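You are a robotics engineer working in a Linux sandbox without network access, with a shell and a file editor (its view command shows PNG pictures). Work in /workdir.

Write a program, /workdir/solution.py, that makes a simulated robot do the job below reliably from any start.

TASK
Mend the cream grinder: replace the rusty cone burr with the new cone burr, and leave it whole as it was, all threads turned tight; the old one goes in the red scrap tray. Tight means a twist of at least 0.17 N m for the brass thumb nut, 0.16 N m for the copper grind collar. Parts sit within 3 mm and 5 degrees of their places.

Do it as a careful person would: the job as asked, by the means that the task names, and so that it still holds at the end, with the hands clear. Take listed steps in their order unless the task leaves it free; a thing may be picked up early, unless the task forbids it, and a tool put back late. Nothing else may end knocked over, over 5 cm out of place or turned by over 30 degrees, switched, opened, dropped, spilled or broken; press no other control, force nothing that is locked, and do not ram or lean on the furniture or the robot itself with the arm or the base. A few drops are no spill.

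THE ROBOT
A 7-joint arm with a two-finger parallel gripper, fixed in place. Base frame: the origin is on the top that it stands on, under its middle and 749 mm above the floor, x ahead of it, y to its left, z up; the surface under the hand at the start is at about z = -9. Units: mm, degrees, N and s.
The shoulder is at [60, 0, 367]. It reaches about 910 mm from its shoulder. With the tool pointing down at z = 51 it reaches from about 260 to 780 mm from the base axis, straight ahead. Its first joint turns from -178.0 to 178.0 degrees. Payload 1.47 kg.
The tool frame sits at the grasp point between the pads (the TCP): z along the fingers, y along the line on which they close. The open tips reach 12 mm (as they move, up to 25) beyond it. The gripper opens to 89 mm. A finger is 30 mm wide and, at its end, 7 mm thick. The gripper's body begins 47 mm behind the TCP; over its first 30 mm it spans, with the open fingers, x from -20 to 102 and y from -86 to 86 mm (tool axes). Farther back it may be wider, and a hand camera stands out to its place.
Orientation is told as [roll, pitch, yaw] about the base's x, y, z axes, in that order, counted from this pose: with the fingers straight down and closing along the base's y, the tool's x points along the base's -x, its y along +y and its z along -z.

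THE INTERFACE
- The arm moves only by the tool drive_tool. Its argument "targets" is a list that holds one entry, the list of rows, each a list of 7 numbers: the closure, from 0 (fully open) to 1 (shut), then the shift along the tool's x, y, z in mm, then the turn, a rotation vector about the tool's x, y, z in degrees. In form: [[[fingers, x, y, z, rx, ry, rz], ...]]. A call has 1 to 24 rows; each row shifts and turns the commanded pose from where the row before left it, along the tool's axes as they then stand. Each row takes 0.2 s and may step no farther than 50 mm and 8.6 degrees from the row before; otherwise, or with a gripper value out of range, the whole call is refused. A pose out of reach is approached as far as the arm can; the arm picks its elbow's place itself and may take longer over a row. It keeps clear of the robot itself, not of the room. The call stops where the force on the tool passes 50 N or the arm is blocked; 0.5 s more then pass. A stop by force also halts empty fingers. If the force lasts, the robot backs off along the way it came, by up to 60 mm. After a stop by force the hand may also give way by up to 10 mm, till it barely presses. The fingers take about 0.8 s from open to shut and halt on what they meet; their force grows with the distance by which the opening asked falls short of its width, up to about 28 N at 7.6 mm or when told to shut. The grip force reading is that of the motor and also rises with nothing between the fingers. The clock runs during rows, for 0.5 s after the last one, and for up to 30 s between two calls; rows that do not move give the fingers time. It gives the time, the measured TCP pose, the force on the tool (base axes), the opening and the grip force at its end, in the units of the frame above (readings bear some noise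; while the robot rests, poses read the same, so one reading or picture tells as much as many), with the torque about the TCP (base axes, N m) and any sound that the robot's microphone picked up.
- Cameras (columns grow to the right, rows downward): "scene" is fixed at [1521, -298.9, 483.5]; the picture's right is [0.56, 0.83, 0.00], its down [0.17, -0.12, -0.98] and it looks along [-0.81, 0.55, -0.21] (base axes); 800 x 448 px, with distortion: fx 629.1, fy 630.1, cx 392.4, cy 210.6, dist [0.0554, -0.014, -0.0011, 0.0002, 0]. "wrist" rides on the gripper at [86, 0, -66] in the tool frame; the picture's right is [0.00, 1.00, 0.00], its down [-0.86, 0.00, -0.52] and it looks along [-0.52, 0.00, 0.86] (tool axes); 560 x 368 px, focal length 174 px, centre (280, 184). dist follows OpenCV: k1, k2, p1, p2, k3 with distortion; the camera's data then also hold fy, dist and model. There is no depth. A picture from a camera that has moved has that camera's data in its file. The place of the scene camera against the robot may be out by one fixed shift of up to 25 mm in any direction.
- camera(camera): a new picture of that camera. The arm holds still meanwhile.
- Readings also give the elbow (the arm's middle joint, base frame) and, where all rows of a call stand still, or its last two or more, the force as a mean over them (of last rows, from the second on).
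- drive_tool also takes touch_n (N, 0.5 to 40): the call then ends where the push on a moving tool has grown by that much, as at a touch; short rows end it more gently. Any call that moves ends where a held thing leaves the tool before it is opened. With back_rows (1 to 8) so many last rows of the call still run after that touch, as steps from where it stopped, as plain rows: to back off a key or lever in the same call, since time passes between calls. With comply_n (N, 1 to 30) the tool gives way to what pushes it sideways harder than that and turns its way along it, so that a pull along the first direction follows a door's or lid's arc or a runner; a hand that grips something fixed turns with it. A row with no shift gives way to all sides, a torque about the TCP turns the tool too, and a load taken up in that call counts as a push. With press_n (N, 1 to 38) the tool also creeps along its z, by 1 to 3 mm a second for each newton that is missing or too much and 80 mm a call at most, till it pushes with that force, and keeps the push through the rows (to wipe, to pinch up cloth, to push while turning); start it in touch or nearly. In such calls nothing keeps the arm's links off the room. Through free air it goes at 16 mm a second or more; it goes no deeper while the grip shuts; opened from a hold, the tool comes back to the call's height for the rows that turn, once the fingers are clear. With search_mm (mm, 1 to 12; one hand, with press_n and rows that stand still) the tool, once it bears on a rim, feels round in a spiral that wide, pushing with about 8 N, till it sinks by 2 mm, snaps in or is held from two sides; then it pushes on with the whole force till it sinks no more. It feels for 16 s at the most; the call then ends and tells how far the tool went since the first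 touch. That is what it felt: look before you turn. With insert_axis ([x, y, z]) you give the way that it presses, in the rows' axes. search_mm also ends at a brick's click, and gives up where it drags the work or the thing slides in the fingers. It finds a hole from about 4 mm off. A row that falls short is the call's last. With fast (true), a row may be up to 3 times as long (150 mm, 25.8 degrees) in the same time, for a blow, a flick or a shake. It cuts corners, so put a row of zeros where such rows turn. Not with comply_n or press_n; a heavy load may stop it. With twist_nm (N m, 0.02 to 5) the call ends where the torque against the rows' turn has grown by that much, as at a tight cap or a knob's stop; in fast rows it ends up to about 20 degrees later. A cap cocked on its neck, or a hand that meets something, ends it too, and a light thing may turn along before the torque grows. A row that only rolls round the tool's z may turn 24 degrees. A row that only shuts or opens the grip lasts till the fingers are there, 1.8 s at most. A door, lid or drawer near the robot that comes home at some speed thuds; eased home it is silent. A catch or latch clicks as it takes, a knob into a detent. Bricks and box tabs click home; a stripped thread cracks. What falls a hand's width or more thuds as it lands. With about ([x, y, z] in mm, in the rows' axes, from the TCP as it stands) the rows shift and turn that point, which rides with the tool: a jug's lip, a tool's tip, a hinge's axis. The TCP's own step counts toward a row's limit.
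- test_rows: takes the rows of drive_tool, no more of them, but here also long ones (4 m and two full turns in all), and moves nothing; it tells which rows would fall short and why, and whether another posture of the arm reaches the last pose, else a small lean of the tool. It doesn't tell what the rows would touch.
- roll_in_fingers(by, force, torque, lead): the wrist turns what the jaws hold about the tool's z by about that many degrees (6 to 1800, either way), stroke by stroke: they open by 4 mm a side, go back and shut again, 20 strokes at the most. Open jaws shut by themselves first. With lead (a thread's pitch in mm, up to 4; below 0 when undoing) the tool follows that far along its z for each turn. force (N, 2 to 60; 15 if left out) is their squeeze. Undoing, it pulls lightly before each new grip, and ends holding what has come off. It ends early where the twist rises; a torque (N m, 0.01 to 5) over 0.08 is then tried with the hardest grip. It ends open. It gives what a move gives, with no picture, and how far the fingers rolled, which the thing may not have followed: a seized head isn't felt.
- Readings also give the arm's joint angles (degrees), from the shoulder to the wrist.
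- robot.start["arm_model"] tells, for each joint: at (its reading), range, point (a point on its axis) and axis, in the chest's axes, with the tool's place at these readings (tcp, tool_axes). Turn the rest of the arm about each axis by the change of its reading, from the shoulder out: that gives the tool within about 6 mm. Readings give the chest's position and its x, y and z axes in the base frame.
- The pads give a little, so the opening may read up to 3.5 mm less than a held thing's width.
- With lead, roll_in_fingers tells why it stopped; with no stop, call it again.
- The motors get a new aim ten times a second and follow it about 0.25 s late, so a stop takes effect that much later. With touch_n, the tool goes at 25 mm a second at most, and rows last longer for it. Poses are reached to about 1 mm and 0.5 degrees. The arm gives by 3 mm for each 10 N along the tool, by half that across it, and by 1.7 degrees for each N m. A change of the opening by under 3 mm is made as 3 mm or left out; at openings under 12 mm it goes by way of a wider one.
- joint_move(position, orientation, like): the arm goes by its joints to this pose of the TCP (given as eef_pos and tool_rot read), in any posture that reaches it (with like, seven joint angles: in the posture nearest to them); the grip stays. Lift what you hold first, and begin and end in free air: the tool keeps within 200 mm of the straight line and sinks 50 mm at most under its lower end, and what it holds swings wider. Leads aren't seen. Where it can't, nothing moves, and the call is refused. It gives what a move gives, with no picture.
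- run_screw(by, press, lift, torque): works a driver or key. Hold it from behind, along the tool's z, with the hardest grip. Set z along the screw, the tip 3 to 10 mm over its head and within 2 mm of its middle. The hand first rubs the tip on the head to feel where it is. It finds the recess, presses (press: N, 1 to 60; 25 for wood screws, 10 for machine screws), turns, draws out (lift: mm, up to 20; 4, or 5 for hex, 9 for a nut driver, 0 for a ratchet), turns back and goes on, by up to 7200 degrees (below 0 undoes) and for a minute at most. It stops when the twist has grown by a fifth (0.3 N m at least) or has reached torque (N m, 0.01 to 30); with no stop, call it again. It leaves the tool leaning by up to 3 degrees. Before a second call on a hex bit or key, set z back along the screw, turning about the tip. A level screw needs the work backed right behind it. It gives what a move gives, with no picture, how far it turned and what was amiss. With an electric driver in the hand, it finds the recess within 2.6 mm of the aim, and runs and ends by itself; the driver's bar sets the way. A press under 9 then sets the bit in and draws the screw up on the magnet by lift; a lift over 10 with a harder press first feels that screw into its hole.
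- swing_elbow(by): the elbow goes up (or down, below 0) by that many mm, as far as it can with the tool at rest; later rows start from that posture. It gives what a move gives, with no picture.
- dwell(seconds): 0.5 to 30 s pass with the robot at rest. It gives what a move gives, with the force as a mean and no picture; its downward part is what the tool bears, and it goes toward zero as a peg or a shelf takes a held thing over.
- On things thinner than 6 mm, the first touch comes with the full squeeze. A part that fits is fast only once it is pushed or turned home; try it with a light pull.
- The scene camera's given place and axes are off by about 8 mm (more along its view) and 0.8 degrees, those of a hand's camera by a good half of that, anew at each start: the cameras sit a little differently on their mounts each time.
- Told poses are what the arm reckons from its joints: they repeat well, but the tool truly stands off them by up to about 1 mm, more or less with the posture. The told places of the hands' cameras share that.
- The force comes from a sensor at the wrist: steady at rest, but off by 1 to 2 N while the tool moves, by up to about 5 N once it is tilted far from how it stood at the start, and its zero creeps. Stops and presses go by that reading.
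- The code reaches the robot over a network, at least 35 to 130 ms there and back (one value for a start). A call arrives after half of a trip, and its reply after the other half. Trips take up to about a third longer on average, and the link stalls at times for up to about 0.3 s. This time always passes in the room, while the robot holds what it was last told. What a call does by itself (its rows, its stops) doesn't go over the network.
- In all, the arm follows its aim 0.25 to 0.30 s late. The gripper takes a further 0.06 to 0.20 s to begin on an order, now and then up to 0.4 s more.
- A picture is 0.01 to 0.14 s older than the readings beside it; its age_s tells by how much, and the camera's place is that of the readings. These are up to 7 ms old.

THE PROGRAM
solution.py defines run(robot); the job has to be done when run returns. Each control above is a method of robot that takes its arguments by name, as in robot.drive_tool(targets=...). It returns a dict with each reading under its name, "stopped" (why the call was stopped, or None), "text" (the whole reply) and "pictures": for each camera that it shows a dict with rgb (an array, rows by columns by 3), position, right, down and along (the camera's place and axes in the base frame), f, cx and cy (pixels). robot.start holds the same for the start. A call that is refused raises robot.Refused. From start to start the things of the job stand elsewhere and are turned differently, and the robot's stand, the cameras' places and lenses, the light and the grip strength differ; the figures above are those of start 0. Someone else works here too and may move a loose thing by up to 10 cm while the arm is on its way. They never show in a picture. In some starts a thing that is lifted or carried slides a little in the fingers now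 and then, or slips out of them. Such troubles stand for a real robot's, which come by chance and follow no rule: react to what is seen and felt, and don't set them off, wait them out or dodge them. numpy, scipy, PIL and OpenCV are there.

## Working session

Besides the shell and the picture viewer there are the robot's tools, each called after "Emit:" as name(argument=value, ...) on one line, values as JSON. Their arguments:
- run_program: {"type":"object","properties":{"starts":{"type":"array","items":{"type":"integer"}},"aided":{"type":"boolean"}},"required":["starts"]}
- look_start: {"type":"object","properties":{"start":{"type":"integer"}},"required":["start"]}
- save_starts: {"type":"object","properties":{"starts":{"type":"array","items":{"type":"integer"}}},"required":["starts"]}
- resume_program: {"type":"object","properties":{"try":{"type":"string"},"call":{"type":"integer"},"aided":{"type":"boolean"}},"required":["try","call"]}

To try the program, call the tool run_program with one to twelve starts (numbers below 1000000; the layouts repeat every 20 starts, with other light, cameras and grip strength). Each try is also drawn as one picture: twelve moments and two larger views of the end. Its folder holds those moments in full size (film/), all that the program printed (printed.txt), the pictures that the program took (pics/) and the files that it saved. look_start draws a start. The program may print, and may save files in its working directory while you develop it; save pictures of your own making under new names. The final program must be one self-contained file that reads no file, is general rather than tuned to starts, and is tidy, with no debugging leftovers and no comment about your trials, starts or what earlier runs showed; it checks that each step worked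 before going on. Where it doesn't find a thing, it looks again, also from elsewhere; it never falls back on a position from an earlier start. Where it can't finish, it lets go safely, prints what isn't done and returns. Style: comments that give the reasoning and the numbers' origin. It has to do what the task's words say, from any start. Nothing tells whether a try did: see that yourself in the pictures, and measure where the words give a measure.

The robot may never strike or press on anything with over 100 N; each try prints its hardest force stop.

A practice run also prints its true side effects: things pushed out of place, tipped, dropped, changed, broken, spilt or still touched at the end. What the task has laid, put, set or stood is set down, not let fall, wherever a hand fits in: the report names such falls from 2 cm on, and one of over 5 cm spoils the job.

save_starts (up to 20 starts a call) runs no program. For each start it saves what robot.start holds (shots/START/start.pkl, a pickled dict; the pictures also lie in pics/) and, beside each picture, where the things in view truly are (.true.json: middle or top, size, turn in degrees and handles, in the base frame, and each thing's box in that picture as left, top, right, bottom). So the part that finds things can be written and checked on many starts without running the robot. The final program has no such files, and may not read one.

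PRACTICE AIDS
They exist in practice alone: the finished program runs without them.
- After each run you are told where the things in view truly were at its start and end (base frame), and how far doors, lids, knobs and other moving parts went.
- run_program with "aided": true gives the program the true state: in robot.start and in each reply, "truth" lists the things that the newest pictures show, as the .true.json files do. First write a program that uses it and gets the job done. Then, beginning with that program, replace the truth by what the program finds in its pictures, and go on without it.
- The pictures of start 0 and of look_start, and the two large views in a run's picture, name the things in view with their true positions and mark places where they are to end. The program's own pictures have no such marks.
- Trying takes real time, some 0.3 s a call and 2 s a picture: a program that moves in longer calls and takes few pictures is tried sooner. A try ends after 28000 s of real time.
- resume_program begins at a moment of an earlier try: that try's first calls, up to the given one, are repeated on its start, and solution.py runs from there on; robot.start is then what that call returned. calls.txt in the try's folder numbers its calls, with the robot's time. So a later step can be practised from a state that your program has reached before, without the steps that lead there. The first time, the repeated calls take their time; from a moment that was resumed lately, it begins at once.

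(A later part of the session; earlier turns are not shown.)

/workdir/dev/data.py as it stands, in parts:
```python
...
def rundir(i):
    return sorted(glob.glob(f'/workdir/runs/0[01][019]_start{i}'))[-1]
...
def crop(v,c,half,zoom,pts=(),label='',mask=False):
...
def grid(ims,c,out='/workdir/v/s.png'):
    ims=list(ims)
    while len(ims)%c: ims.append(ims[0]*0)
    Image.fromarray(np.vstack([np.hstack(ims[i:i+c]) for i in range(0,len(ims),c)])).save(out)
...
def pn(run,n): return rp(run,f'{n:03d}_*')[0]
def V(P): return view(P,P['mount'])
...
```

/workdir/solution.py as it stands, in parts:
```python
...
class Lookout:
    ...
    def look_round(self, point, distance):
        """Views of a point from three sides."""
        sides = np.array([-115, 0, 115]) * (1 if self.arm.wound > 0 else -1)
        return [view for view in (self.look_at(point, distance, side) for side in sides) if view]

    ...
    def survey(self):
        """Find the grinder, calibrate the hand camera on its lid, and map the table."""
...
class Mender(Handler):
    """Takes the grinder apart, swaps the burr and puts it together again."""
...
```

```bash
cd /workdir/dev; for s in 0 1 5 6 7; do echo == $s; grep '=survey' ../runs/014_start$s/log.txt; python -c "
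from data import *
print(pn('014_start$s',8)['truth']['new cone burr'])"; sed -n '/^>make_handy/,/^>take_off/p' ../runs/014_start$s/log.txt | grep  '=resting_places\|!!\|>shift\|=shut\|>examine' | cut -c1-150 | head -24; done
```

```text
== 0
=survey [5.6 -3.8 0.1 -0.1 -0.4 -0.4] [420.6 315.2 -9.3] 13.33 (tray, [138.6 395.2 -9.3], 28.33) (card, [600.6 427.2 -9.3], 7.50) (leaflet, [660.6 549.2 -9.3], 6.67)
{'name': 'new cone burr', 'centre': [512.0, 445.0, 3.0], 'size': [31.0, 31.0, 30.0], 'yaw': -77.0, 'tilt': 100, 'foot_top_z': [-19.0, 26.0]}
  =resting_places new -> ((0.36, P([554.8 571.1 29.2] t105.9@-94)), (0.36, P([764.2 565.8 19.6] t102.0@161)), (0.34, P([742.4 579.3 12.5] t66.6@-36)),
  >examine new [553.7 556.8 25.1]
   =resting_places new -> ((0.23, P([542.1 561.2 28.0] t88.2@-1)), (0.21, P([567.9 566.6 94.7] t104.1@96)), (0.19, P([553.1 586.0 52.1] t93.7@-90)), (
  >examine new [750.3 570.5 16.5]
   =resting_places new -> ((0.25, P([759.3 562.4 47.3] t98.8@95)), (0.24, P([734.6 582.1 62.4] t94.2@13)), (0.24, P([733.2 588.5 42.5] t95.0@-2)), (0.
  >examine new [670.3 562.4 12.8]
   =resting_places new -> ((0.33, P([670.8 556.3 28.8] t97.3@96)), (0.33, P([672.9 555.3 21.7] t97.1@99)), (0.29, P([658.8 567.1 11.1] t91.5@-4)), (0.
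 >shift new
 !!shift OutOfReach('the new cone burr cannot be reached')
  =resting_places new -> ((0.37, P([801.5 700.7 227.5] t4.6@-94)), (0.36, P([795.5 698.1 228.1] t2.1@-73)), (0.36, P([755.4 574.6 62.4] t104.1@159)), 
  >examine new [801.4 699.4 242.5]
  >examine new [741.8 579.8 58.8]
   =resting_places new -> ((0.39, P([778.6 583.1 40.7] t104.3@158)), (0.36, P([744.1 564.7 57.0] t93.4@95)), (0.27, P([761.1 580.8 47.9] t97.4@-162)),
 >shift new
 !!shift OutOfReach('the new cone burr cannot be reached')
  =resting_places new -> ((0.53, P([868.5 645.5 151.0] t174.9@-165)), (0.37, P([838.0 659.1 192.5] t110.1@145)), (0.37, P([862.1 641.5 121.5] t5.1@13)
  >examine new [867.2 645.1 136.1]
  >examine new [826.5 667.1 187.3]
  >examine new [734.3 662.9 162.9]
   =resting_places new -> ((0.25, P([719.7 652.4 135.6] t100.2@-81)), (0.24, P([748.7 678.1 199.7] t101.5@166)), (0.22, P([737.9 653.6 132.6] t98.0@-8
  >examine new [857.9 585.9 4.9]
  =resting_places new -> ((0.31, P([778.6 914.2 190.1] t11.9@13)), (0.29, P([544.2 800.3 73.4] t94.2@-177)), (0.28, P([675.7 855.6 220.2] t167.9@-87))
  >examine new [781.6 915.0 204.8]
  >examine new [529.3 799.5 72.3]
== 1
=survey [1.8 2.3 1.6 -0.5 -0.5 0.3] [423.1 385.8 -4.8] 14.17 (tray, [193.1 399.8 -4.8], 31.67) (card, [603.1 425.1 -4.8], 157.50) (leaflet, [711.1 557.8 -4.8], 14.17)
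{'name': 'new cone burr', 'centre': [686.0, 389.0, 7.0], 'size': [31.0, 31.0, 30.0], 'yaw': -103.0, 'tilt': 100, 'foot_top_z': [-15.0, 30.0]}
  =resting_places new -> ((0.36, P([626.0 552.1 33.6] t100.4@177)), (0.36, P([604.5 564.5 33.3] t107.6@-86)), (0.36, P([646.0 396.2 8.9] t93.6@158)), 
  >examine new [611.2 552.8 30.8]
   =resting_places new -> ((0.34, P([602.9 535.5 26.1] t97.5@104)), (0.31, P([629.9 547.3 63.7] t97.2@102)), (0.28, P([635.1 543.9 30.3] t97.5@104)), 
 >shift new
 !!shift OutOfReach('the new cone burr cannot be reached')
  =resting_places new -> ((0.36, P([568.8 470.2 10.3] t95.0@-19)), (0.33, P([552.7 426.6 21.4] t97.6@-22)), (0.31, P([749.3 633.0 122.6] t106.9@148)),
  >examine new [582.9 465.4 9.0]
   =resting_places new -> ((0.25, P([583.3 476.8 8.3] t93.2@-113)), (0.24, P([586.6 474.8 20.0] t93.1@-112)), (0.22, P([585.1 468.8 7.2] t94.9@-125)),
  >examine new [566.5 421.1 19.4]
   =resting_places new -> ((0.25, P([551.8 419.8 7.4] t96.7@-35)), (0.25, P([558.0 404.1 8.4] t96.3@78)), (0.23, P([552.9 421.5 23.1] t102.6@-22)), (0
  >examine new [737.0 640.5 118.2]
   =resting_places new -> ((0.24, P([697.7 618.3 88.9] t93.3@4)), (0.24, P([742.7 649.2 111.4] t102.4@-75)), (0.23, P([743.0 649.4 112.7] t102.2@-84))
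  >examine new [669.4 412.1 7.2]
   =resting_places new -> ((0.39, P([673.7 396.9 10.3] t99.9@-33)), (0.21, P([632.1 439.4 11.9] t105.1@-23)), (0.21, P([641.8 421.5 11.1] t103.0@61)),
 >shift new
  =shut_on P([31.5 -0.0 7.3] t60.1@180) None
  >examine new [629.2 232.1 7.7]
   =resting_places new -> ((0.45, P([643.0 237.1 10.2] t97.8@-159)), (0.40, P([642.7 237.5 10.6] t102.9@-155)), (0.15, P([647.4 218.7 11.4] t101.5@-17
 >shift new
  =shut_on P([10.5 -0.0 35.9] t130.0@180) None
  >examine new [635.8 225.5 12.5]
   =resting_places new -> ((0.50, P([637.3 223.3 -5.0] t1.1@142)), (0.18, P([635.8 231.7 10.3] t102.0@73)), (0.17, P([643.1 218.3 10.1] t102.0@-65)), 
== 5
=survey [0.1 1.7 9.1 -0.1 0.5 -0.1] [400.1 208.5 -5.9] 258.33 (tray, [644.1 101.8 -5.9], 153.33) (card, [210.1 56.5 -5.9], 24.17) (leaflet, [176.1 -117.5 -5.9], 185.83)
{'name': 'new cone burr', 'centre': [249.0, 64.0, 21.0], 'size': [31.0, 31.0, 30.0], 'yaw': 178.0, 'tilt': 0, 'foot_top_z': [6.0, 36.0]}
  =resting_places new -> ((0.63, P([248.8 63.1 6.5] t0.9@96)), (0.33, P([244.1 74.9 5.0] t22.4@-69)), (0.30, P([256.2 47.2 5.4] t32.4@116)), (0.28, P(
  >examine new [248.7 63.3 21.5]
   =resting_places new -> ((0.58, P([248.8 63.5 6.3] t0.9@34)), (0.57, P([248.4 63.7 6.3] t1.5@0)), (0.28, P([245.4 78.2 5.0] t26.9@-76)), (0.25, P([2
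 >shift new
  =shut_on P([1.7 0.0 45.0] t175.2@180) None
  >examine new [527.6 -17.6 8.8]
   =resting_places new -> ((0.49, P([527.5 -17.8 -6.2] t1.0@50)), (0.18, P([529.8 -24.3 9.2] t102.9@-59)), (0.16, P([528.6 -24.6 9.5] t103.1@-67)), (0
== 6
=survey [5.3 -2.5 4.4 0.0 -0.5 0.3] [230.2 404.4 -8.3] 215.83 (tray, [434.9 519.1 -8.3], 52.50) (card, [266.2 135.7 -8.3], 65.00) (leaflet, [270.2 6.4 -8.3], 234.17)
{'name': 'new cone burr', 'centre': [231.0, 113.0, 18.0], 'size': [31.0, 31.0, 30.0], 'yaw': 130.0, 'tilt': 0, 'foot_top_z': [3.0, 33.0]}
  =resting_places new -> ((0.59, P([230.6 113.4 4.1] t0.6@-90)), (0.37, P([217.8 112.7 2.7] t22.9@1)), (0.36, P([217.7 105.2 3.2] t27.2@31)), (0.33, P
  >examine new [230.6 113.3 19.1]
   =resting_places new -> ((0.54, P([230.0 112.6 4.0] t2.1@26)), (0.18, P([221.9 128.4 -1.1] t27.5@-62)), (0.17, P([234.9 128.2 1.0] t29.0@-118)), (0.
 >shift new
 !!shift Trouble('the arm was stopped on its way')
  =resting_places new -> ((0.60, P([230.8 113.2 4.0] t0.4@-85)), (0.38, P([225.7 101.4 3.1] t22.6@68)), (0.38, P([218.6 112.1 3.1] t21.9@3)), (0.33, P
  >examine new [230.8 113.1 19.0]
   =resting_places new -> ((0.55, P([229.9 112.7 3.7] t2.5@26)), (0.19, P([234.0 107.0 20.1] t106.2@-36)), (0.16, P([234.1 107.2 19.3] t103.0@-58)), (
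 >shift new
  =shut_on P([2.4 0.0 44.1] t175.1@180) None
  >examine new [479.1 335.1 7.3]
   =resting_places new -> ((0.50, P([479.1 335.3 -8.1] t0.5@-86)), (0.20, P([485.8 331.1 6.6] t99.7@-33)), (0.18, P([486.9 333.0 7.0] t100.6@-34)), (0
== 7
=survey [2.2 -3.0 5.0 -0.1 -0.0 0.4] [575.3 213.8 -1.6] 317.50 (tray, [349.3 355.2 -1.6], 1.67) (card, [767.3 220.5 -1.6], 170.83) (leaflet, [873.3 281.8 -1.6], 350.00)
{'name': 'new cone burr', 'centre': [802.0, 180.0, 25.0], 'size': [31.0, 31.0, 30.0], 'yaw': -147.0, 'tilt': 0, 'foot_top_z': [10.0, 40.0]}
  =resting_places new -> ((0.45, P([803.4 181.6 10.4] t2.5@-106)), (0.35, P([688.5 340.2 14.4] t102.9@-101)), (0.35, P([688.3 340.3 14.2] t102.9@-99))
  >examine new [803.2 181.0 25.4]
   =resting_places new -> ((0.44, P([803.6 179.5 10.4] t1.5@161)), (0.20, P([805.3 189.4 26.9] t96.6@53)), (0.18, P([807.8 187.9 25.4] t93.4@56)), (0.
 >shift new
  =shut_on P([-4.7 0.0 43.8] t169.7@0) None
  >examine new [679.5 -12.7 13.9]
   =resting_places new -> ((0.54, P([680.4 -12.5 -2.2] t1.1@166)), (0.21, P([682.9 -5.5 13.1] t100.8@55)), (0.21, P([683.5 -5.9 13.2] t101.5@72)), (0.
```

```bash
cd /workdir/dev; python -c "
from data import *
for i in (0,8,11,19): print(rundir(i), [f.split('/')[-1][:-4] for f in sorted(glob.glob(rundir(i)+'/p*.pkl'))])
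"; cat t_scan2.py; cat ed.py build.sh
```

```text
/workdir/runs/009_start0 ['p001_high', 'p002_high', 'p003_high', 'p004_cal', 'p005_cal', 'p006_cal', 'p007_cal', 'p008_cal', 'p009_cal']
/workdir/runs/010_start8 ['p001_high', 'p002_high', 'p003_high', 'p004_cal', 'p005_cal', 'p006_cal', 'p007_cal', 'p008_cal', 'p009_cal']
/workdir/runs/011_start11 ['p001_high', 'p002_high', 'p003_high', 'p004_cal', 'p005_cal', 'p006_cal', 'p007_cal', 'p008_cal', 'p009_cal']
/workdir/runs/011_start19 ['p001_high', 'p002_high', 'p003_high', 'p004_cal', 'p005_cal', 'p006_cal', 'p007_cal', 'p008_cal', 'p009_cal']
from core import *; from data import *
import collections
G=collections.defaultdict(list)
AX={'012_start16':(231.2,429.6),'012_start3':None}
for run in AX:
    Ps=[P for P in rp(run,'*') if P.get('bench')]
    ax=np.median([P['bench']['axis'] for P in Ps[:40]],0); print(run,ax)
    for f in sorted(glob.glob(glob.glob(f'/workdir/runs/{run}')[0]+'/p*.pkl')):
        if not any(t in f for t in ('_extra','over_grinder','offer','_fit')): continue
        P=load(f); b=bench_of(P); G[len(b.fitted)].append((V(P),ax,b))
rs=np.arange(2,32,0.1); ims=[]
for k in sorted(G):
    hs=np.arange(138,190,0.2)+(0 if k<5 else 40 if k<6 else 82); S=np.zeros((len(hs),len(rs))); N=S.copy()
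    ang=np.arange(0,360,4.)
    for v,ax,b in G[k]:
        pts=ax+rs[None,:,None,None]*compass(ang)[None,None]+hs[:,None,None,None]*UP; tg=np.broadcast_to(compass(ang+90),pts.shape)
        px,n=v.edge_places(pts,tg); d=sample(v.directions*v.open[...,None],px)
        S+=(d[...,0]*(n[...,0]**2-n[...,1]**2)+d[...,1]*2*n[...,0]*n[...,1]).mean(-1)
    S/=len(G[k]); pk=(S==ndimage.maximum_filter(S,(11,13)))&(S>0.17)
    print(k,len(G[k]),sorted([(round(float(S[i,j]),2),round(float(rs[j]),1),round(float(hs[i]),1)) for i,j in np.argwhere(pk)],reverse=True)[:12])
    ims.append(cv2.applyColorMap((S.clip(0,.7)/.7*255).astype(np.uint8)[::-1],cv2.COLORMAP_JET)[...,::-1].repeat(2,0))
grid(ims,4)
import glob
def sub(old,new,count=1):
    hits=[f for f in sorted(glob.glob('/workdir/dev/src/*.py')) if old in open(f).read()]
    assert len(hits)==1 and open(hits[0]).read().count(old)==count,(hits,old[:70])
    s=open(hits[0]).read(); open(hits[0],'w').write(s.replace(old,new))
def span(a,b,new):
    """Replace from the text a up to (not including) the text b (None: end of file)."""
    hits=[f for f in sorted(glob.glob('/workdir/dev/src/*.py')) if a in open(f).read()]
    assert len(hits)==1 and open(hits[0]).read().count(a)==1,(hits,a)
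    s=open(hits[0]).read(); i=s.index(a); j=s.index(b,i+1) if b else len(s)
    open(hits[0],'w').write(s[:i]+new+s[j:])
#!/bin/bash
# core.py = all sources; solution.py = all sources + optional extra files
cd /workdir/dev && cat src/[0-9]*.py > core.py
if [ "$1" != "core" ]; then cat core.py "$@" > ../solution.py; fi
```

```bash
cd /workdir/dev; cat > x_burr.py <<'E'


def _mend(self):
    self.survey()
    self.look_round(self.bench.panels["card"][0], 185)
    c = np.array(_S['truth']['new cone burr']['centre'], float)
    self.look_round(c + [4, -3, 0], 70)
Mender.mend = _mend
E
./build.sh trace.py x_burr.py; tail -12 ../solution.py
```

```text
_run = run
def run(robot):
    try: _run(_Proxy(robot))
    except Exception: log(_tb.format_exc()); raise


def _mend(self):
    self.survey()
    self.look_round(self.bench.panels["card"][0], 185)
    c = np.array(_S['truth']['new cone burr']['centre'], float)
    self.look_round(c + [4, -3, 0], 70)
Mender.mend = _mend
```

Emit:
run_program(starts=[10,11,12,14,19,17,15,18,28,20,21,39], aided=true)

```text
start 10: the program ran to its end; ended at 51 s after 29 calls; force stops 0; side effects: none; picture: runs/015_start10/film.png
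truly, at the start (base frame, mm): cream grinder middle [465.0, 227.0, 83.0], turned -38.0 degrees; new cone burr middle [741.0, 162.0, 4.0], turned 13.0 degrees; dosing hopper middle [477.0, 242.0, 183.0], turned -38.0 degrees; bellows middle [477.0, 242.0, 218.0], turned -38.0 degrees; bellows lid middle [477.0, 242.0, 247.0], turned -38.0 degrees; copper grind collar middle [477.0, 242.0, 152.0], turned -38.0 degrees; red scrap tray top [278.0, 260.0, -4.0], turned -23.0 degrees
truly, at the end (base frame, mm): cream grinder middle [465.0, 227.0, 83.0], turned -38.0 degrees; new cone burr middle [741.0, 162.0, 4.0], turned 13.0 degrees; dosing hopper middle [477.0, 242.0, 183.0], turned -38.0 degrees; bellows middle [477.0, 242.0, 218.0], turned -38.0 degrees; bellows lid middle [477.0, 242.0, 247.0], turned -38.0 degrees; copper grind collar middle [477.0, 242.0, 152.0], turned -38.0 degrees; red scrap tray top [278.0, 260.0, -4.0], turned -23.0 degrees; spare part card middle [721.0, 239.0, 4.0], turned -7.0 degrees; grinder leaflet middle [879.0, 425.0, 125.0], turned -1.0 degrees
Done.

start 11: the program ran to its end; ended at 54 s after 29 calls; force stops 0; side effects: none; picture: runs/015_start11/film.png
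truly, at the start (base frame, mm): cream grinder middle [379.0, 299.0, 88.0], turned -3.0 degrees; new cone burr middle [693.0, 353.0, 9.0], turned -13.0 degrees; dosing hopper middle [380.0, 318.0, 187.0], turned -3.0 degrees; bellows middle [380.0, 318.0, 223.0], turned -3.0 degrees; bellows lid middle [380.0, 318.0, 251.0], turned -3.0 degrees; copper grind collar middle [380.0, 318.0, 157.0], turned -3.0 degrees; red scrap tray top [153.0, 356.0, 1.0], turned -35.0 degrees
truly, at the end (base frame, mm): cream grinder middle [379.0, 299.0, 88.0], turned -3.0 degrees; new cone burr middle [693.0, 353.0, 9.0], turned -13.0 degrees; dosing hopper middle [380.0, 318.0, 187.0], turned -3.0 degrees; bellows middle [380.0, 318.0, 223.0], turned -3.0 degrees; bellows lid middle [380.0, 318.0, 251.0], turned -3.0 degrees; copper grind collar middle [380.0, 318.0, 157.0], turned -3.0 degrees; red scrap tray top [153.0, 356.0, 1.0], turned -35.0 degrees; spare part card middle [638.0, 282.0, 9.0], turned -6.0 degrees; grinder leaflet middle [763.0, 494.0, 129.0], turned -2.0 degrees; red t-shirt middle [411.0, 586.0, 19.0], its own corners (two of the hem, then the upper outer ends) [[429.0, 534.0, 0.0], [405.0, 591.0, -2.0], [475.0, 612.0, -2.0], [292.0, 554.0, -2.0]], the middle of its top edge [380.0, 635.0, -1.0], 22% lying open
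Done.

start 12: the program ran to its end; ended at 51 s after 29 calls; force stops 0; side effects: none; picture: runs/015_start12/film.png
truly, at the start (base frame, mm): cream grinder middle [430.0, 261.0, 88.0], turned -10.0 degrees; new cone burr middle [611.0, 287.0, 9.0], turned -76.0 degrees; dosing hopper middle [433.0, 279.0, 188.0], turned -10.0 degrees; bellows middle [433.0, 279.0, 223.0], turned -10.0 degrees; bellows lid middle [433.0, 279.0, 252.0], turned -10.0 degrees; copper grind collar middle [433.0, 279.0, 157.0], turned -10.0 degrees; red scrap tray top [247.0, 402.0, 1.0], turned -1.0 degrees; red scrap tray middle [247.0, 402.0, 10.0], turned -1.0 degrees
truly, at the end (base frame, mm): cream grinder middle [430.0, 261.0, 88.0], turned -10.0 degrees; new cone burr middle [611.0, 287.0, 9.0], turned -76.0 degrees; dosing hopper middle [433.0, 279.0, 188.0], turned -10.0 degrees; bellows middle [433.0, 279.0, 223.0], turned -10.0 degrees; bellows lid middle [433.0, 279.0, 252.0], turned -10.0 degrees; copper grind collar middle [433.0, 279.0, 157.0], turned -10.0 degrees; spare part card middle [693.0, 339.0, 9.0], turned -7.0 degrees; grinder leaflet middle [849.0, 505.0, 130.0], turned -2.0 degrees; red t-shirt middle [458.0, 635.0, 19.0], its own corners (two of the hem, then the upper outer ends) [[477.0, 583.0, 0.0], [453.0, 639.0, -1.0], [523.0, 662.0, -2.0], [340.0, 602.0, -1.0]], the middle of its top edge [427.0, 683.0, -1.0], 22% lying open; red scrap tray middle [247.0, 402.0, 10.0], turned -1.0 degrees
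Done.

start 14: the program ran to its end; ended at 52 s after 29 calls; force stops 0; side effects: none; picture: runs/015_start14/film.png
truly, at the start (base frame, mm): cream grinder middle [481.0, 149.0, 83.0], turned -103.0 degrees; new cone burr middle [400.0, -175.0, 4.0], turned -4.0 degrees; dosing hopper middle [500.0, 144.0, 182.0], turned -103.0 degrees; bellows middle [500.0, 144.0, 218.0], turned -103.0 degrees; bellows lid middle [500.0, 144.0, 246.0], turned -103.0 degrees; copper grind collar middle [500.0, 144.0, 152.0], turned -103.0 degrees; red scrap tray top [709.0, 229.0, -4.0], turned -124.0 degrees
truly, at the end (base frame, mm): cream grinder middle [481.0, 149.0, 83.0], turned -103.0 degrees; new cone burr middle [400.0, -175.0, 4.0], turned -4.0 degrees; dosing hopper middle [500.0, 144.0, 182.0], turned -103.0 degrees; bellows middle [500.0, 144.0, 218.0], turned -103.0 degrees; bellows lid middle [500.0, 144.0, 246.0], turned -103.0 degrees; copper grind collar middle [500.0, 144.0, 152.0], turned -103.0 degrees; spare part card middle [387.0, -100.0, 4.0], turned -159.0 degrees; grinder leaflet middle [475.0, -308.0, 124.0], turned -124.0 degrees
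Done.

start 19: the program ran to its end; ended at 52 s after 29 calls; force stops 0; side effects: none; picture: runs/015_start19/film.png
truly, at the start (base frame, mm): cream grinder middle [412.0, 292.0, 91.0], turned 43.0 degrees; new cone burr middle [550.0, 528.0, 12.0], turned -141.0 degrees; dosing hopper middle [399.0, 306.0, 190.0], turned 43.0 degrees; bellows middle [399.0, 306.0, 226.0], turned 43.0 degrees; bellows lid middle [399.0, 306.0, 254.0], turned 43.0 degrees; copper grind collar middle [399.0, 306.0, 160.0], turned 43.0 degrees
truly, at the end (base frame, mm): cream grinder middle [412.0, 292.0, 91.0], turned 43.0 degrees; new cone burr middle [550.0, 528.0, 12.0], turned -141.0 degrees; dosing hopper middle [399.0, 306.0, 190.0], turned 43.0 degrees; bellows middle [399.0, 306.0, 226.0], turned 43.0 degrees; bellows lid middle [399.0, 306.0, 254.0], turned 43.0 degrees; copper grind collar middle [399.0, 306.0, 160.0], turned 43.0 degrees; spare part card middle [622.0, 463.0, 12.0], turned -5.0 degrees; grinder leaflet middle [687.0, 747.0, 132.0], turned 15.0 degrees; red t-shirt middle [329.0, 714.0, 22.0], its own corners (two of the hem, then the upper outer ends) [[361.0, 669.0, 3.0], [322.0, 717.0, 1.0], [383.0, 758.0, 1.0], [224.0, 649.0, 1.0]], the middle of its top edge [285.0, 752.0, 2.0], 22% lying open; red scrap tray middle [199.0, 463.0, 12.0], turned 17.0 degrees
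Done.

start 17: the program ran to its end; ended at 52 s after 29 calls; force stops 0; side effects: none; picture: runs/015_start17/film.png
truly, at the start (base frame, mm): cream grinder middle [508.0, -201.0, 84.0], turned -102.0 degrees; new cone burr middle [692.0, -400.0, 20.0], turned -71.0 degrees; dosing hopper middle [527.0, -205.0, 183.0], turned -102.0 degrees; bellows middle [527.0, -205.0, 219.0], turned -102.0 degrees; bellows lid middle [527.0, -205.0, 247.0], turned -102.0 degrees; copper grind collar middle [527.0, -205.0, 153.0], turned -102.0 degrees; red scrap tray top [483.0, 38.0, -3.0], turned -76.0 degrees
truly, at the end (base frame, mm): cream grinder middle [508.0, -201.0, 84.0], turned -102.0 degrees; new cone burr middle [692.0, -400.0, 20.0], turned -71.0 degrees; dosing hopper middle [527.0, -205.0, 183.0], turned -102.0 degrees; bellows middle [527.0, -205.0, 219.0], turned -102.0 degrees; bellows lid middle [527.0, -205.0, 247.0], turned -102.0 degrees; copper grind collar middle [527.0, -205.0, 153.0], turned -102.0 degrees; spare part card middle [717.0, -371.0, 5.0], turned -56.0 degrees; grinder leaflet middle [927.0, -302.0, 125.0], turned -55.0 degrees; red t-shirt middle [799.0, -4.0, 14.0], its own corners (two of the hem, then the upper outer ends) [[770.0, -51.0, -4.0], [799.0, 3.0, -6.0], [861.0, -37.0, -6.0], [699.0, 68.0, -6.0]], the middle of its top edge [818.0, 51.0, -6.0], 22% lying open
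Done.

start 15: the program ran to its end; ended at 52 s after 29 calls; force stops 0; side effects: none; picture: runs/015_start15/film.png
truly, at the start (base frame, mm): cream grinder middle [491.0, -229.0, 82.0], turned -38.0 degrees; new cone burr middle [734.0, -258.0, 18.0], turned -71.0 degrees; dosing hopper middle [503.0, -214.0, 181.0], turned -38.0 degrees; bellows middle [503.0, -214.0, 217.0], turned -38.0 degrees; bellows lid middle [503.0, -214.0, 245.0], turned -38.0 degrees; copper grind collar middle [503.0, -214.0, 151.0], turned -38.0 degrees; red scrap tray top [362.0, 113.0, -5.0], turned -82.0 degrees; red scrap tray middle [362.0, 113.0, 3.0], turned -82.0 degrees
truly, at the end (base frame, mm): cream grinder middle [491.0, -229.0, 82.0], turned -38.0 degrees; new cone burr middle [734.0, -258.0, 18.0], turned -71.0 degrees; dosing hopper middle [503.0, -214.0, 181.0], turned -38.0 degrees; bellows middle [503.0, -214.0, 217.0], turned -38.0 degrees; bellows lid middle [503.0, -214.0, 245.0], turned -38.0 degrees; copper grind collar middle [503.0, -214.0, 151.0], turned -38.0 degrees; spare part card middle [714.0, -232.0, 3.0], turned -52.0 degrees; grinder leaflet middle [950.0, -202.0, 123.0], turned -54.0 degrees; red t-shirt middle [753.0, 136.0, 13.0], its own corners (two of the hem, then the upper outer ends) [[731.0, 85.0, -6.0], [752.0, 143.0, -8.0], [818.0, 112.0, -8.0], [643.0, 192.0, -8.0]], the middle of its top edge [763.0, 192.0, -7.0], 22% lying open
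Done.

start 18: the program ran to its end; ended at 53 s after 29 calls; force stops 0; side effects: none; picture: runs/015_start18/film.png
truly, at the start (base frame, mm): cream grinder middle [433.0, -281.0, 87.0], turned -44.0 degrees; new cone burr middle [685.0, -333.0, 23.0], turned -142.0 degrees; dosing hopper middle [446.0, -267.0, 187.0], turned -44.0 degrees; bellows middle [446.0, -267.0, 222.0], turned -44.0 degrees; bellows lid middle [446.0, -267.0, 251.0], turned -44.0 degrees; copper grind collar middle [446.0, -267.0, 156.0], turned -44.0 degrees; red scrap tray top [433.0, 20.0, 0.0], turned -26.0 degrees
truly, at the end (base frame, mm): cream grinder middle [433.0, -281.0, 87.0], turned -44.0 degrees; new cone burr middle [685.0, -333.0, 23.0], turned -142.0 degrees; dosing hopper middle [446.0, -267.0, 187.0], turned -44.0 degrees; bellows middle [446.0, -267.0, 222.0], turned -44.0 degrees; bellows lid middle [446.0, -267.0, 251.0], turned -44.0 degrees; copper grind collar middle [446.0, -267.0, 156.0], turned -44.0 degrees; red scrap tray top [433.0, 20.0, 0.0], turned -26.0 degrees; spare part card middle [669.0, -373.0, 8.0], turned -47.0 degrees; grinder leaflet middle [913.0, -305.0, 129.0], turned -49.0 degrees; red t-shirt middle [747.0, -29.0, 18.0], its own corners (two of the hem, then the upper outer ends) [[720.0, -77.0, -1.0], [747.0, -21.0, -2.0], [809.0, -60.0, -3.0], [645.0, 40.0, -2.0]], the middle of its top edge [764.0, 26.0, -2.0], 22% lying open; red scrap tray middle [433.0, 20.0, 9.0], turned -26.0 degrees
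Done.

start 28: the program ran to its end; ended at 50 s after 29 calls; force stops 0; side effects: none; picture: runs/015_start28/film.png
truly, at the start (base frame, mm): cream grinder middle [584.0, -44.0, 87.0], turned -45.0 degrees; new cone burr middle [806.0, -161.0, 16.0], turned -106.0 degrees; dosing hopper middle [597.0, -31.0, 187.0], turned -45.0 degrees; bellows middle [597.0, -31.0, 222.0], turned -45.0 degrees; bellows lid middle [597.0, -31.0, 251.0], turned -45.0 degrees; copper grind collar middle [597.0, -31.0, 156.0], turned -45.0 degrees; red scrap tray top [433.0, 145.0, 0.0], turned -35.0 degrees
truly, at the end (base frame, mm): cream grinder middle [584.0, -44.0, 87.0], turned -45.0 degrees; new cone burr middle [806.0, -161.0, 16.0], turned -106.0 degrees; dosing hopper middle [597.0, -31.0, 187.0], turned -45.0 degrees; copper grind collar middle [597.0, -31.0, 156.0], turned -45.0 degrees; red scrap tray top [433.0, 145.0, 0.0], turned -35.0 degrees; spare part card middle [769.0, -104.0, 8.0], turned -43.0 degrees; grinder leaflet middle [1003.0, -33.0, 128.0], turned -26.0 degrees; red t-shirt middle [765.0, 240.0, 18.0], its own corners (two of the hem, then the upper outer ends) [[752.0, 186.0, -1.0], [763.0, 247.0, -3.0], [834.0, 227.0, -3.0], [648.0, 277.0, -3.0]], the middle of its top edge [766.0, 297.0, -2.0], 22% lying open
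Done.

start 20: the program ran to its end; ended at 53 s after 29 calls; force stops 0; side effects: none; picture: runs/015_start20/film.png
truly, at the start (base frame, mm): cream grinder middle [425.0, 297.0, 83.0], turned 13.0 degrees; new cone burr middle [512.0, 445.0, 4.0], turned -77.0 degrees; dosing hopper middle [421.0, 316.0, 183.0], turned 13.0 degrees; bellows middle [421.0, 316.0, 218.0], turned 13.0 degrees; bellows lid middle [421.0, 316.0, 247.0], turned 13.0 degrees; copper grind collar middle [421.0, 316.0, 152.0], turned 13.0 degrees
truly, at the end (base frame, mm): cream grinder middle [425.0, 297.0, 83.0], turned 13.0 degrees; new cone burr middle [512.0, 445.0, 4.0], turned -77.0 degrees; dosing hopper middle [421.0, 316.0, 183.0], turned 13.0 degrees; bellows middle [421.0, 316.0, 218.0], turned 13.0 degrees; bellows lid middle [421.0, 316.0, 247.0], turned 13.0 degrees; copper grind collar middle [421.0, 316.0, 152.0], turned 13.0 degrees; spare part card middle [603.0, 429.0, 4.0], turned 7.0 degrees; grinder leaflet middle [649.0, 648.0, 125.0], turned 6.0 degrees; red t-shirt middle [298.0, 665.0, 14.0], its own corners (two of the hem, then the upper outer ends) [[329.0, 620.0, -5.0], [292.0, 669.0, -6.0], [354.0, 708.0, -7.0], [192.0, 604.0, -6.0]], the middle of its top edge [256.0, 705.0, -6.0], 22% lying open; red scrap tray middle [133.0, 395.0, 5.0], turned 29.0 degrees
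Done.

start 21: the program ran to its end; ended at 54 s after 29 calls; force stops 0; side effects: none; picture: runs/015_start21/film.png
truly, at the start (base frame, mm): cream grinder middle [428.0, 367.0, 89.0], turned 14.0 degrees; new cone burr middle [686.0, 389.0, 10.0], turned -103.0 degrees; dosing hopper middle [423.0, 386.0, 189.0], turned 14.0 degrees; bellows middle [423.0, 386.0, 224.0], turned 14.0 degrees; bellows lid middle [423.0, 386.0, 253.0], turned 14.0 degrees; copper grind collar middle [423.0, 386.0, 158.0], turned 14.0 degrees
truly, at the end (base frame, mm): cream grinder middle [428.0, 367.0, 89.0], turned 14.0 degrees; new cone burr middle [686.0, 389.0, 10.0], turned -103.0 degrees; dosing hopper middle [423.0, 386.0, 189.0], turned 14.0 degrees; bellows middle [423.0, 386.0, 224.0], turned 14.0 degrees; copper grind collar middle [423.0, 386.0, 158.0], turned 14.0 degrees; spare part card middle [604.0, 425.0, 10.0], turned -22.0 degrees; grinder leaflet middle [688.0, 653.0, 131.0], turned 14.0 degrees
Done.

start 39: the program ran to its end; ended at 53 s after 29 calls; force stops 0; side effects: none; picture: runs/015_start39/film.png
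truly, at the start (base frame, mm): cream grinder middle [412.0, 292.0, 90.0], turned 43.0 degrees; new cone burr middle [550.0, 528.0, 11.0], turned -141.0 degrees; dosing hopper middle [399.0, 306.0, 190.0], turned 43.0 degrees; bellows middle [399.0, 306.0, 225.0], turned 43.0 degrees; bellows lid middle [399.0, 306.0, 254.0], turned 43.0 degrees; copper grind collar middle [399.0, 306.0, 159.0], turned 43.0 degrees; red scrap tray top [199.0, 463.0, 3.0], turned 17.0 degrees
truly, at the end (base frame, mm): cream grinder middle [412.0, 292.0, 90.0], turned 43.0 degrees; new cone burr middle [550.0, 528.0, 11.0], turned -141.0 degrees; dosing hopper middle [399.0, 306.0, 190.0], turned 43.0 degrees; bellows middle [399.0, 306.0, 225.0], turned 43.0 degrees; bellows lid middle [399.0, 306.0, 254.0], turned 43.0 degrees; copper grind collar middle [399.0, 306.0, 159.0], turned 43.0 degrees; red scrap tray top [199.0, 463.0, 3.0], turned 17.0 degrees; spare part card middle [622.0, 463.0, 11.0], turned -5.0 degrees; grinder leaflet middle [687.0, 747.0, 132.0], turned 15.0 degrees; red t-shirt middle [329.0, 714.0, 21.0], its own corners (two of the hem, then the upper outer ends) [[361.0, 669.0, 2.0], [322.0, 717.0, 1.0], [383.0, 758.0, 0.0], [224.0, 649.0, 1.0]], the middle of its top edge [285.0, 752.0, 1.0], 22% lying open; red scrap tray middle [199.0, 463.0, 12.0], turned 17.0 degrees
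Done.
```

```bash
cd /workdir/dev; cat > burrset.py <<'E'
from data import *
from core import *
def cases():
    out=[]
    for s in (10,11,12,14,19,17,15,18,28,20,21,39):
        run=f'015_start{s}'; n=len(glob.glob(f'/workdir/runs/{run}/p*.pkl'))
        out.append((run,list(range(n-5,n-2)),list(range(n-2,n+1))))
    out+=[('014_start8',[8,9,10],[26,27,28]),('014_start0',[8,9,10],None),('014_start1',[8,9,10],None)]+[(f'014_start{s}',[8,9,10],[11,12,13]) for s in (2,3,5,6,7)]
    return out
def truth(run): return np.array(pn(run,8)['truth']['new cone burr']['centre'],float)
if __name__=='__main__':
    ims=[]
    for run,far,near in cases()[:12]:
        t=truth(run); ims+=[crop(V(pn(run,n)),t,20,4,label=run[9:]) for n in far]+[crop(V(pn(run,n)),t,40,2) for n in near]
    grid(ims,12)
E
python burrset.py
```

```text
(no output)
```

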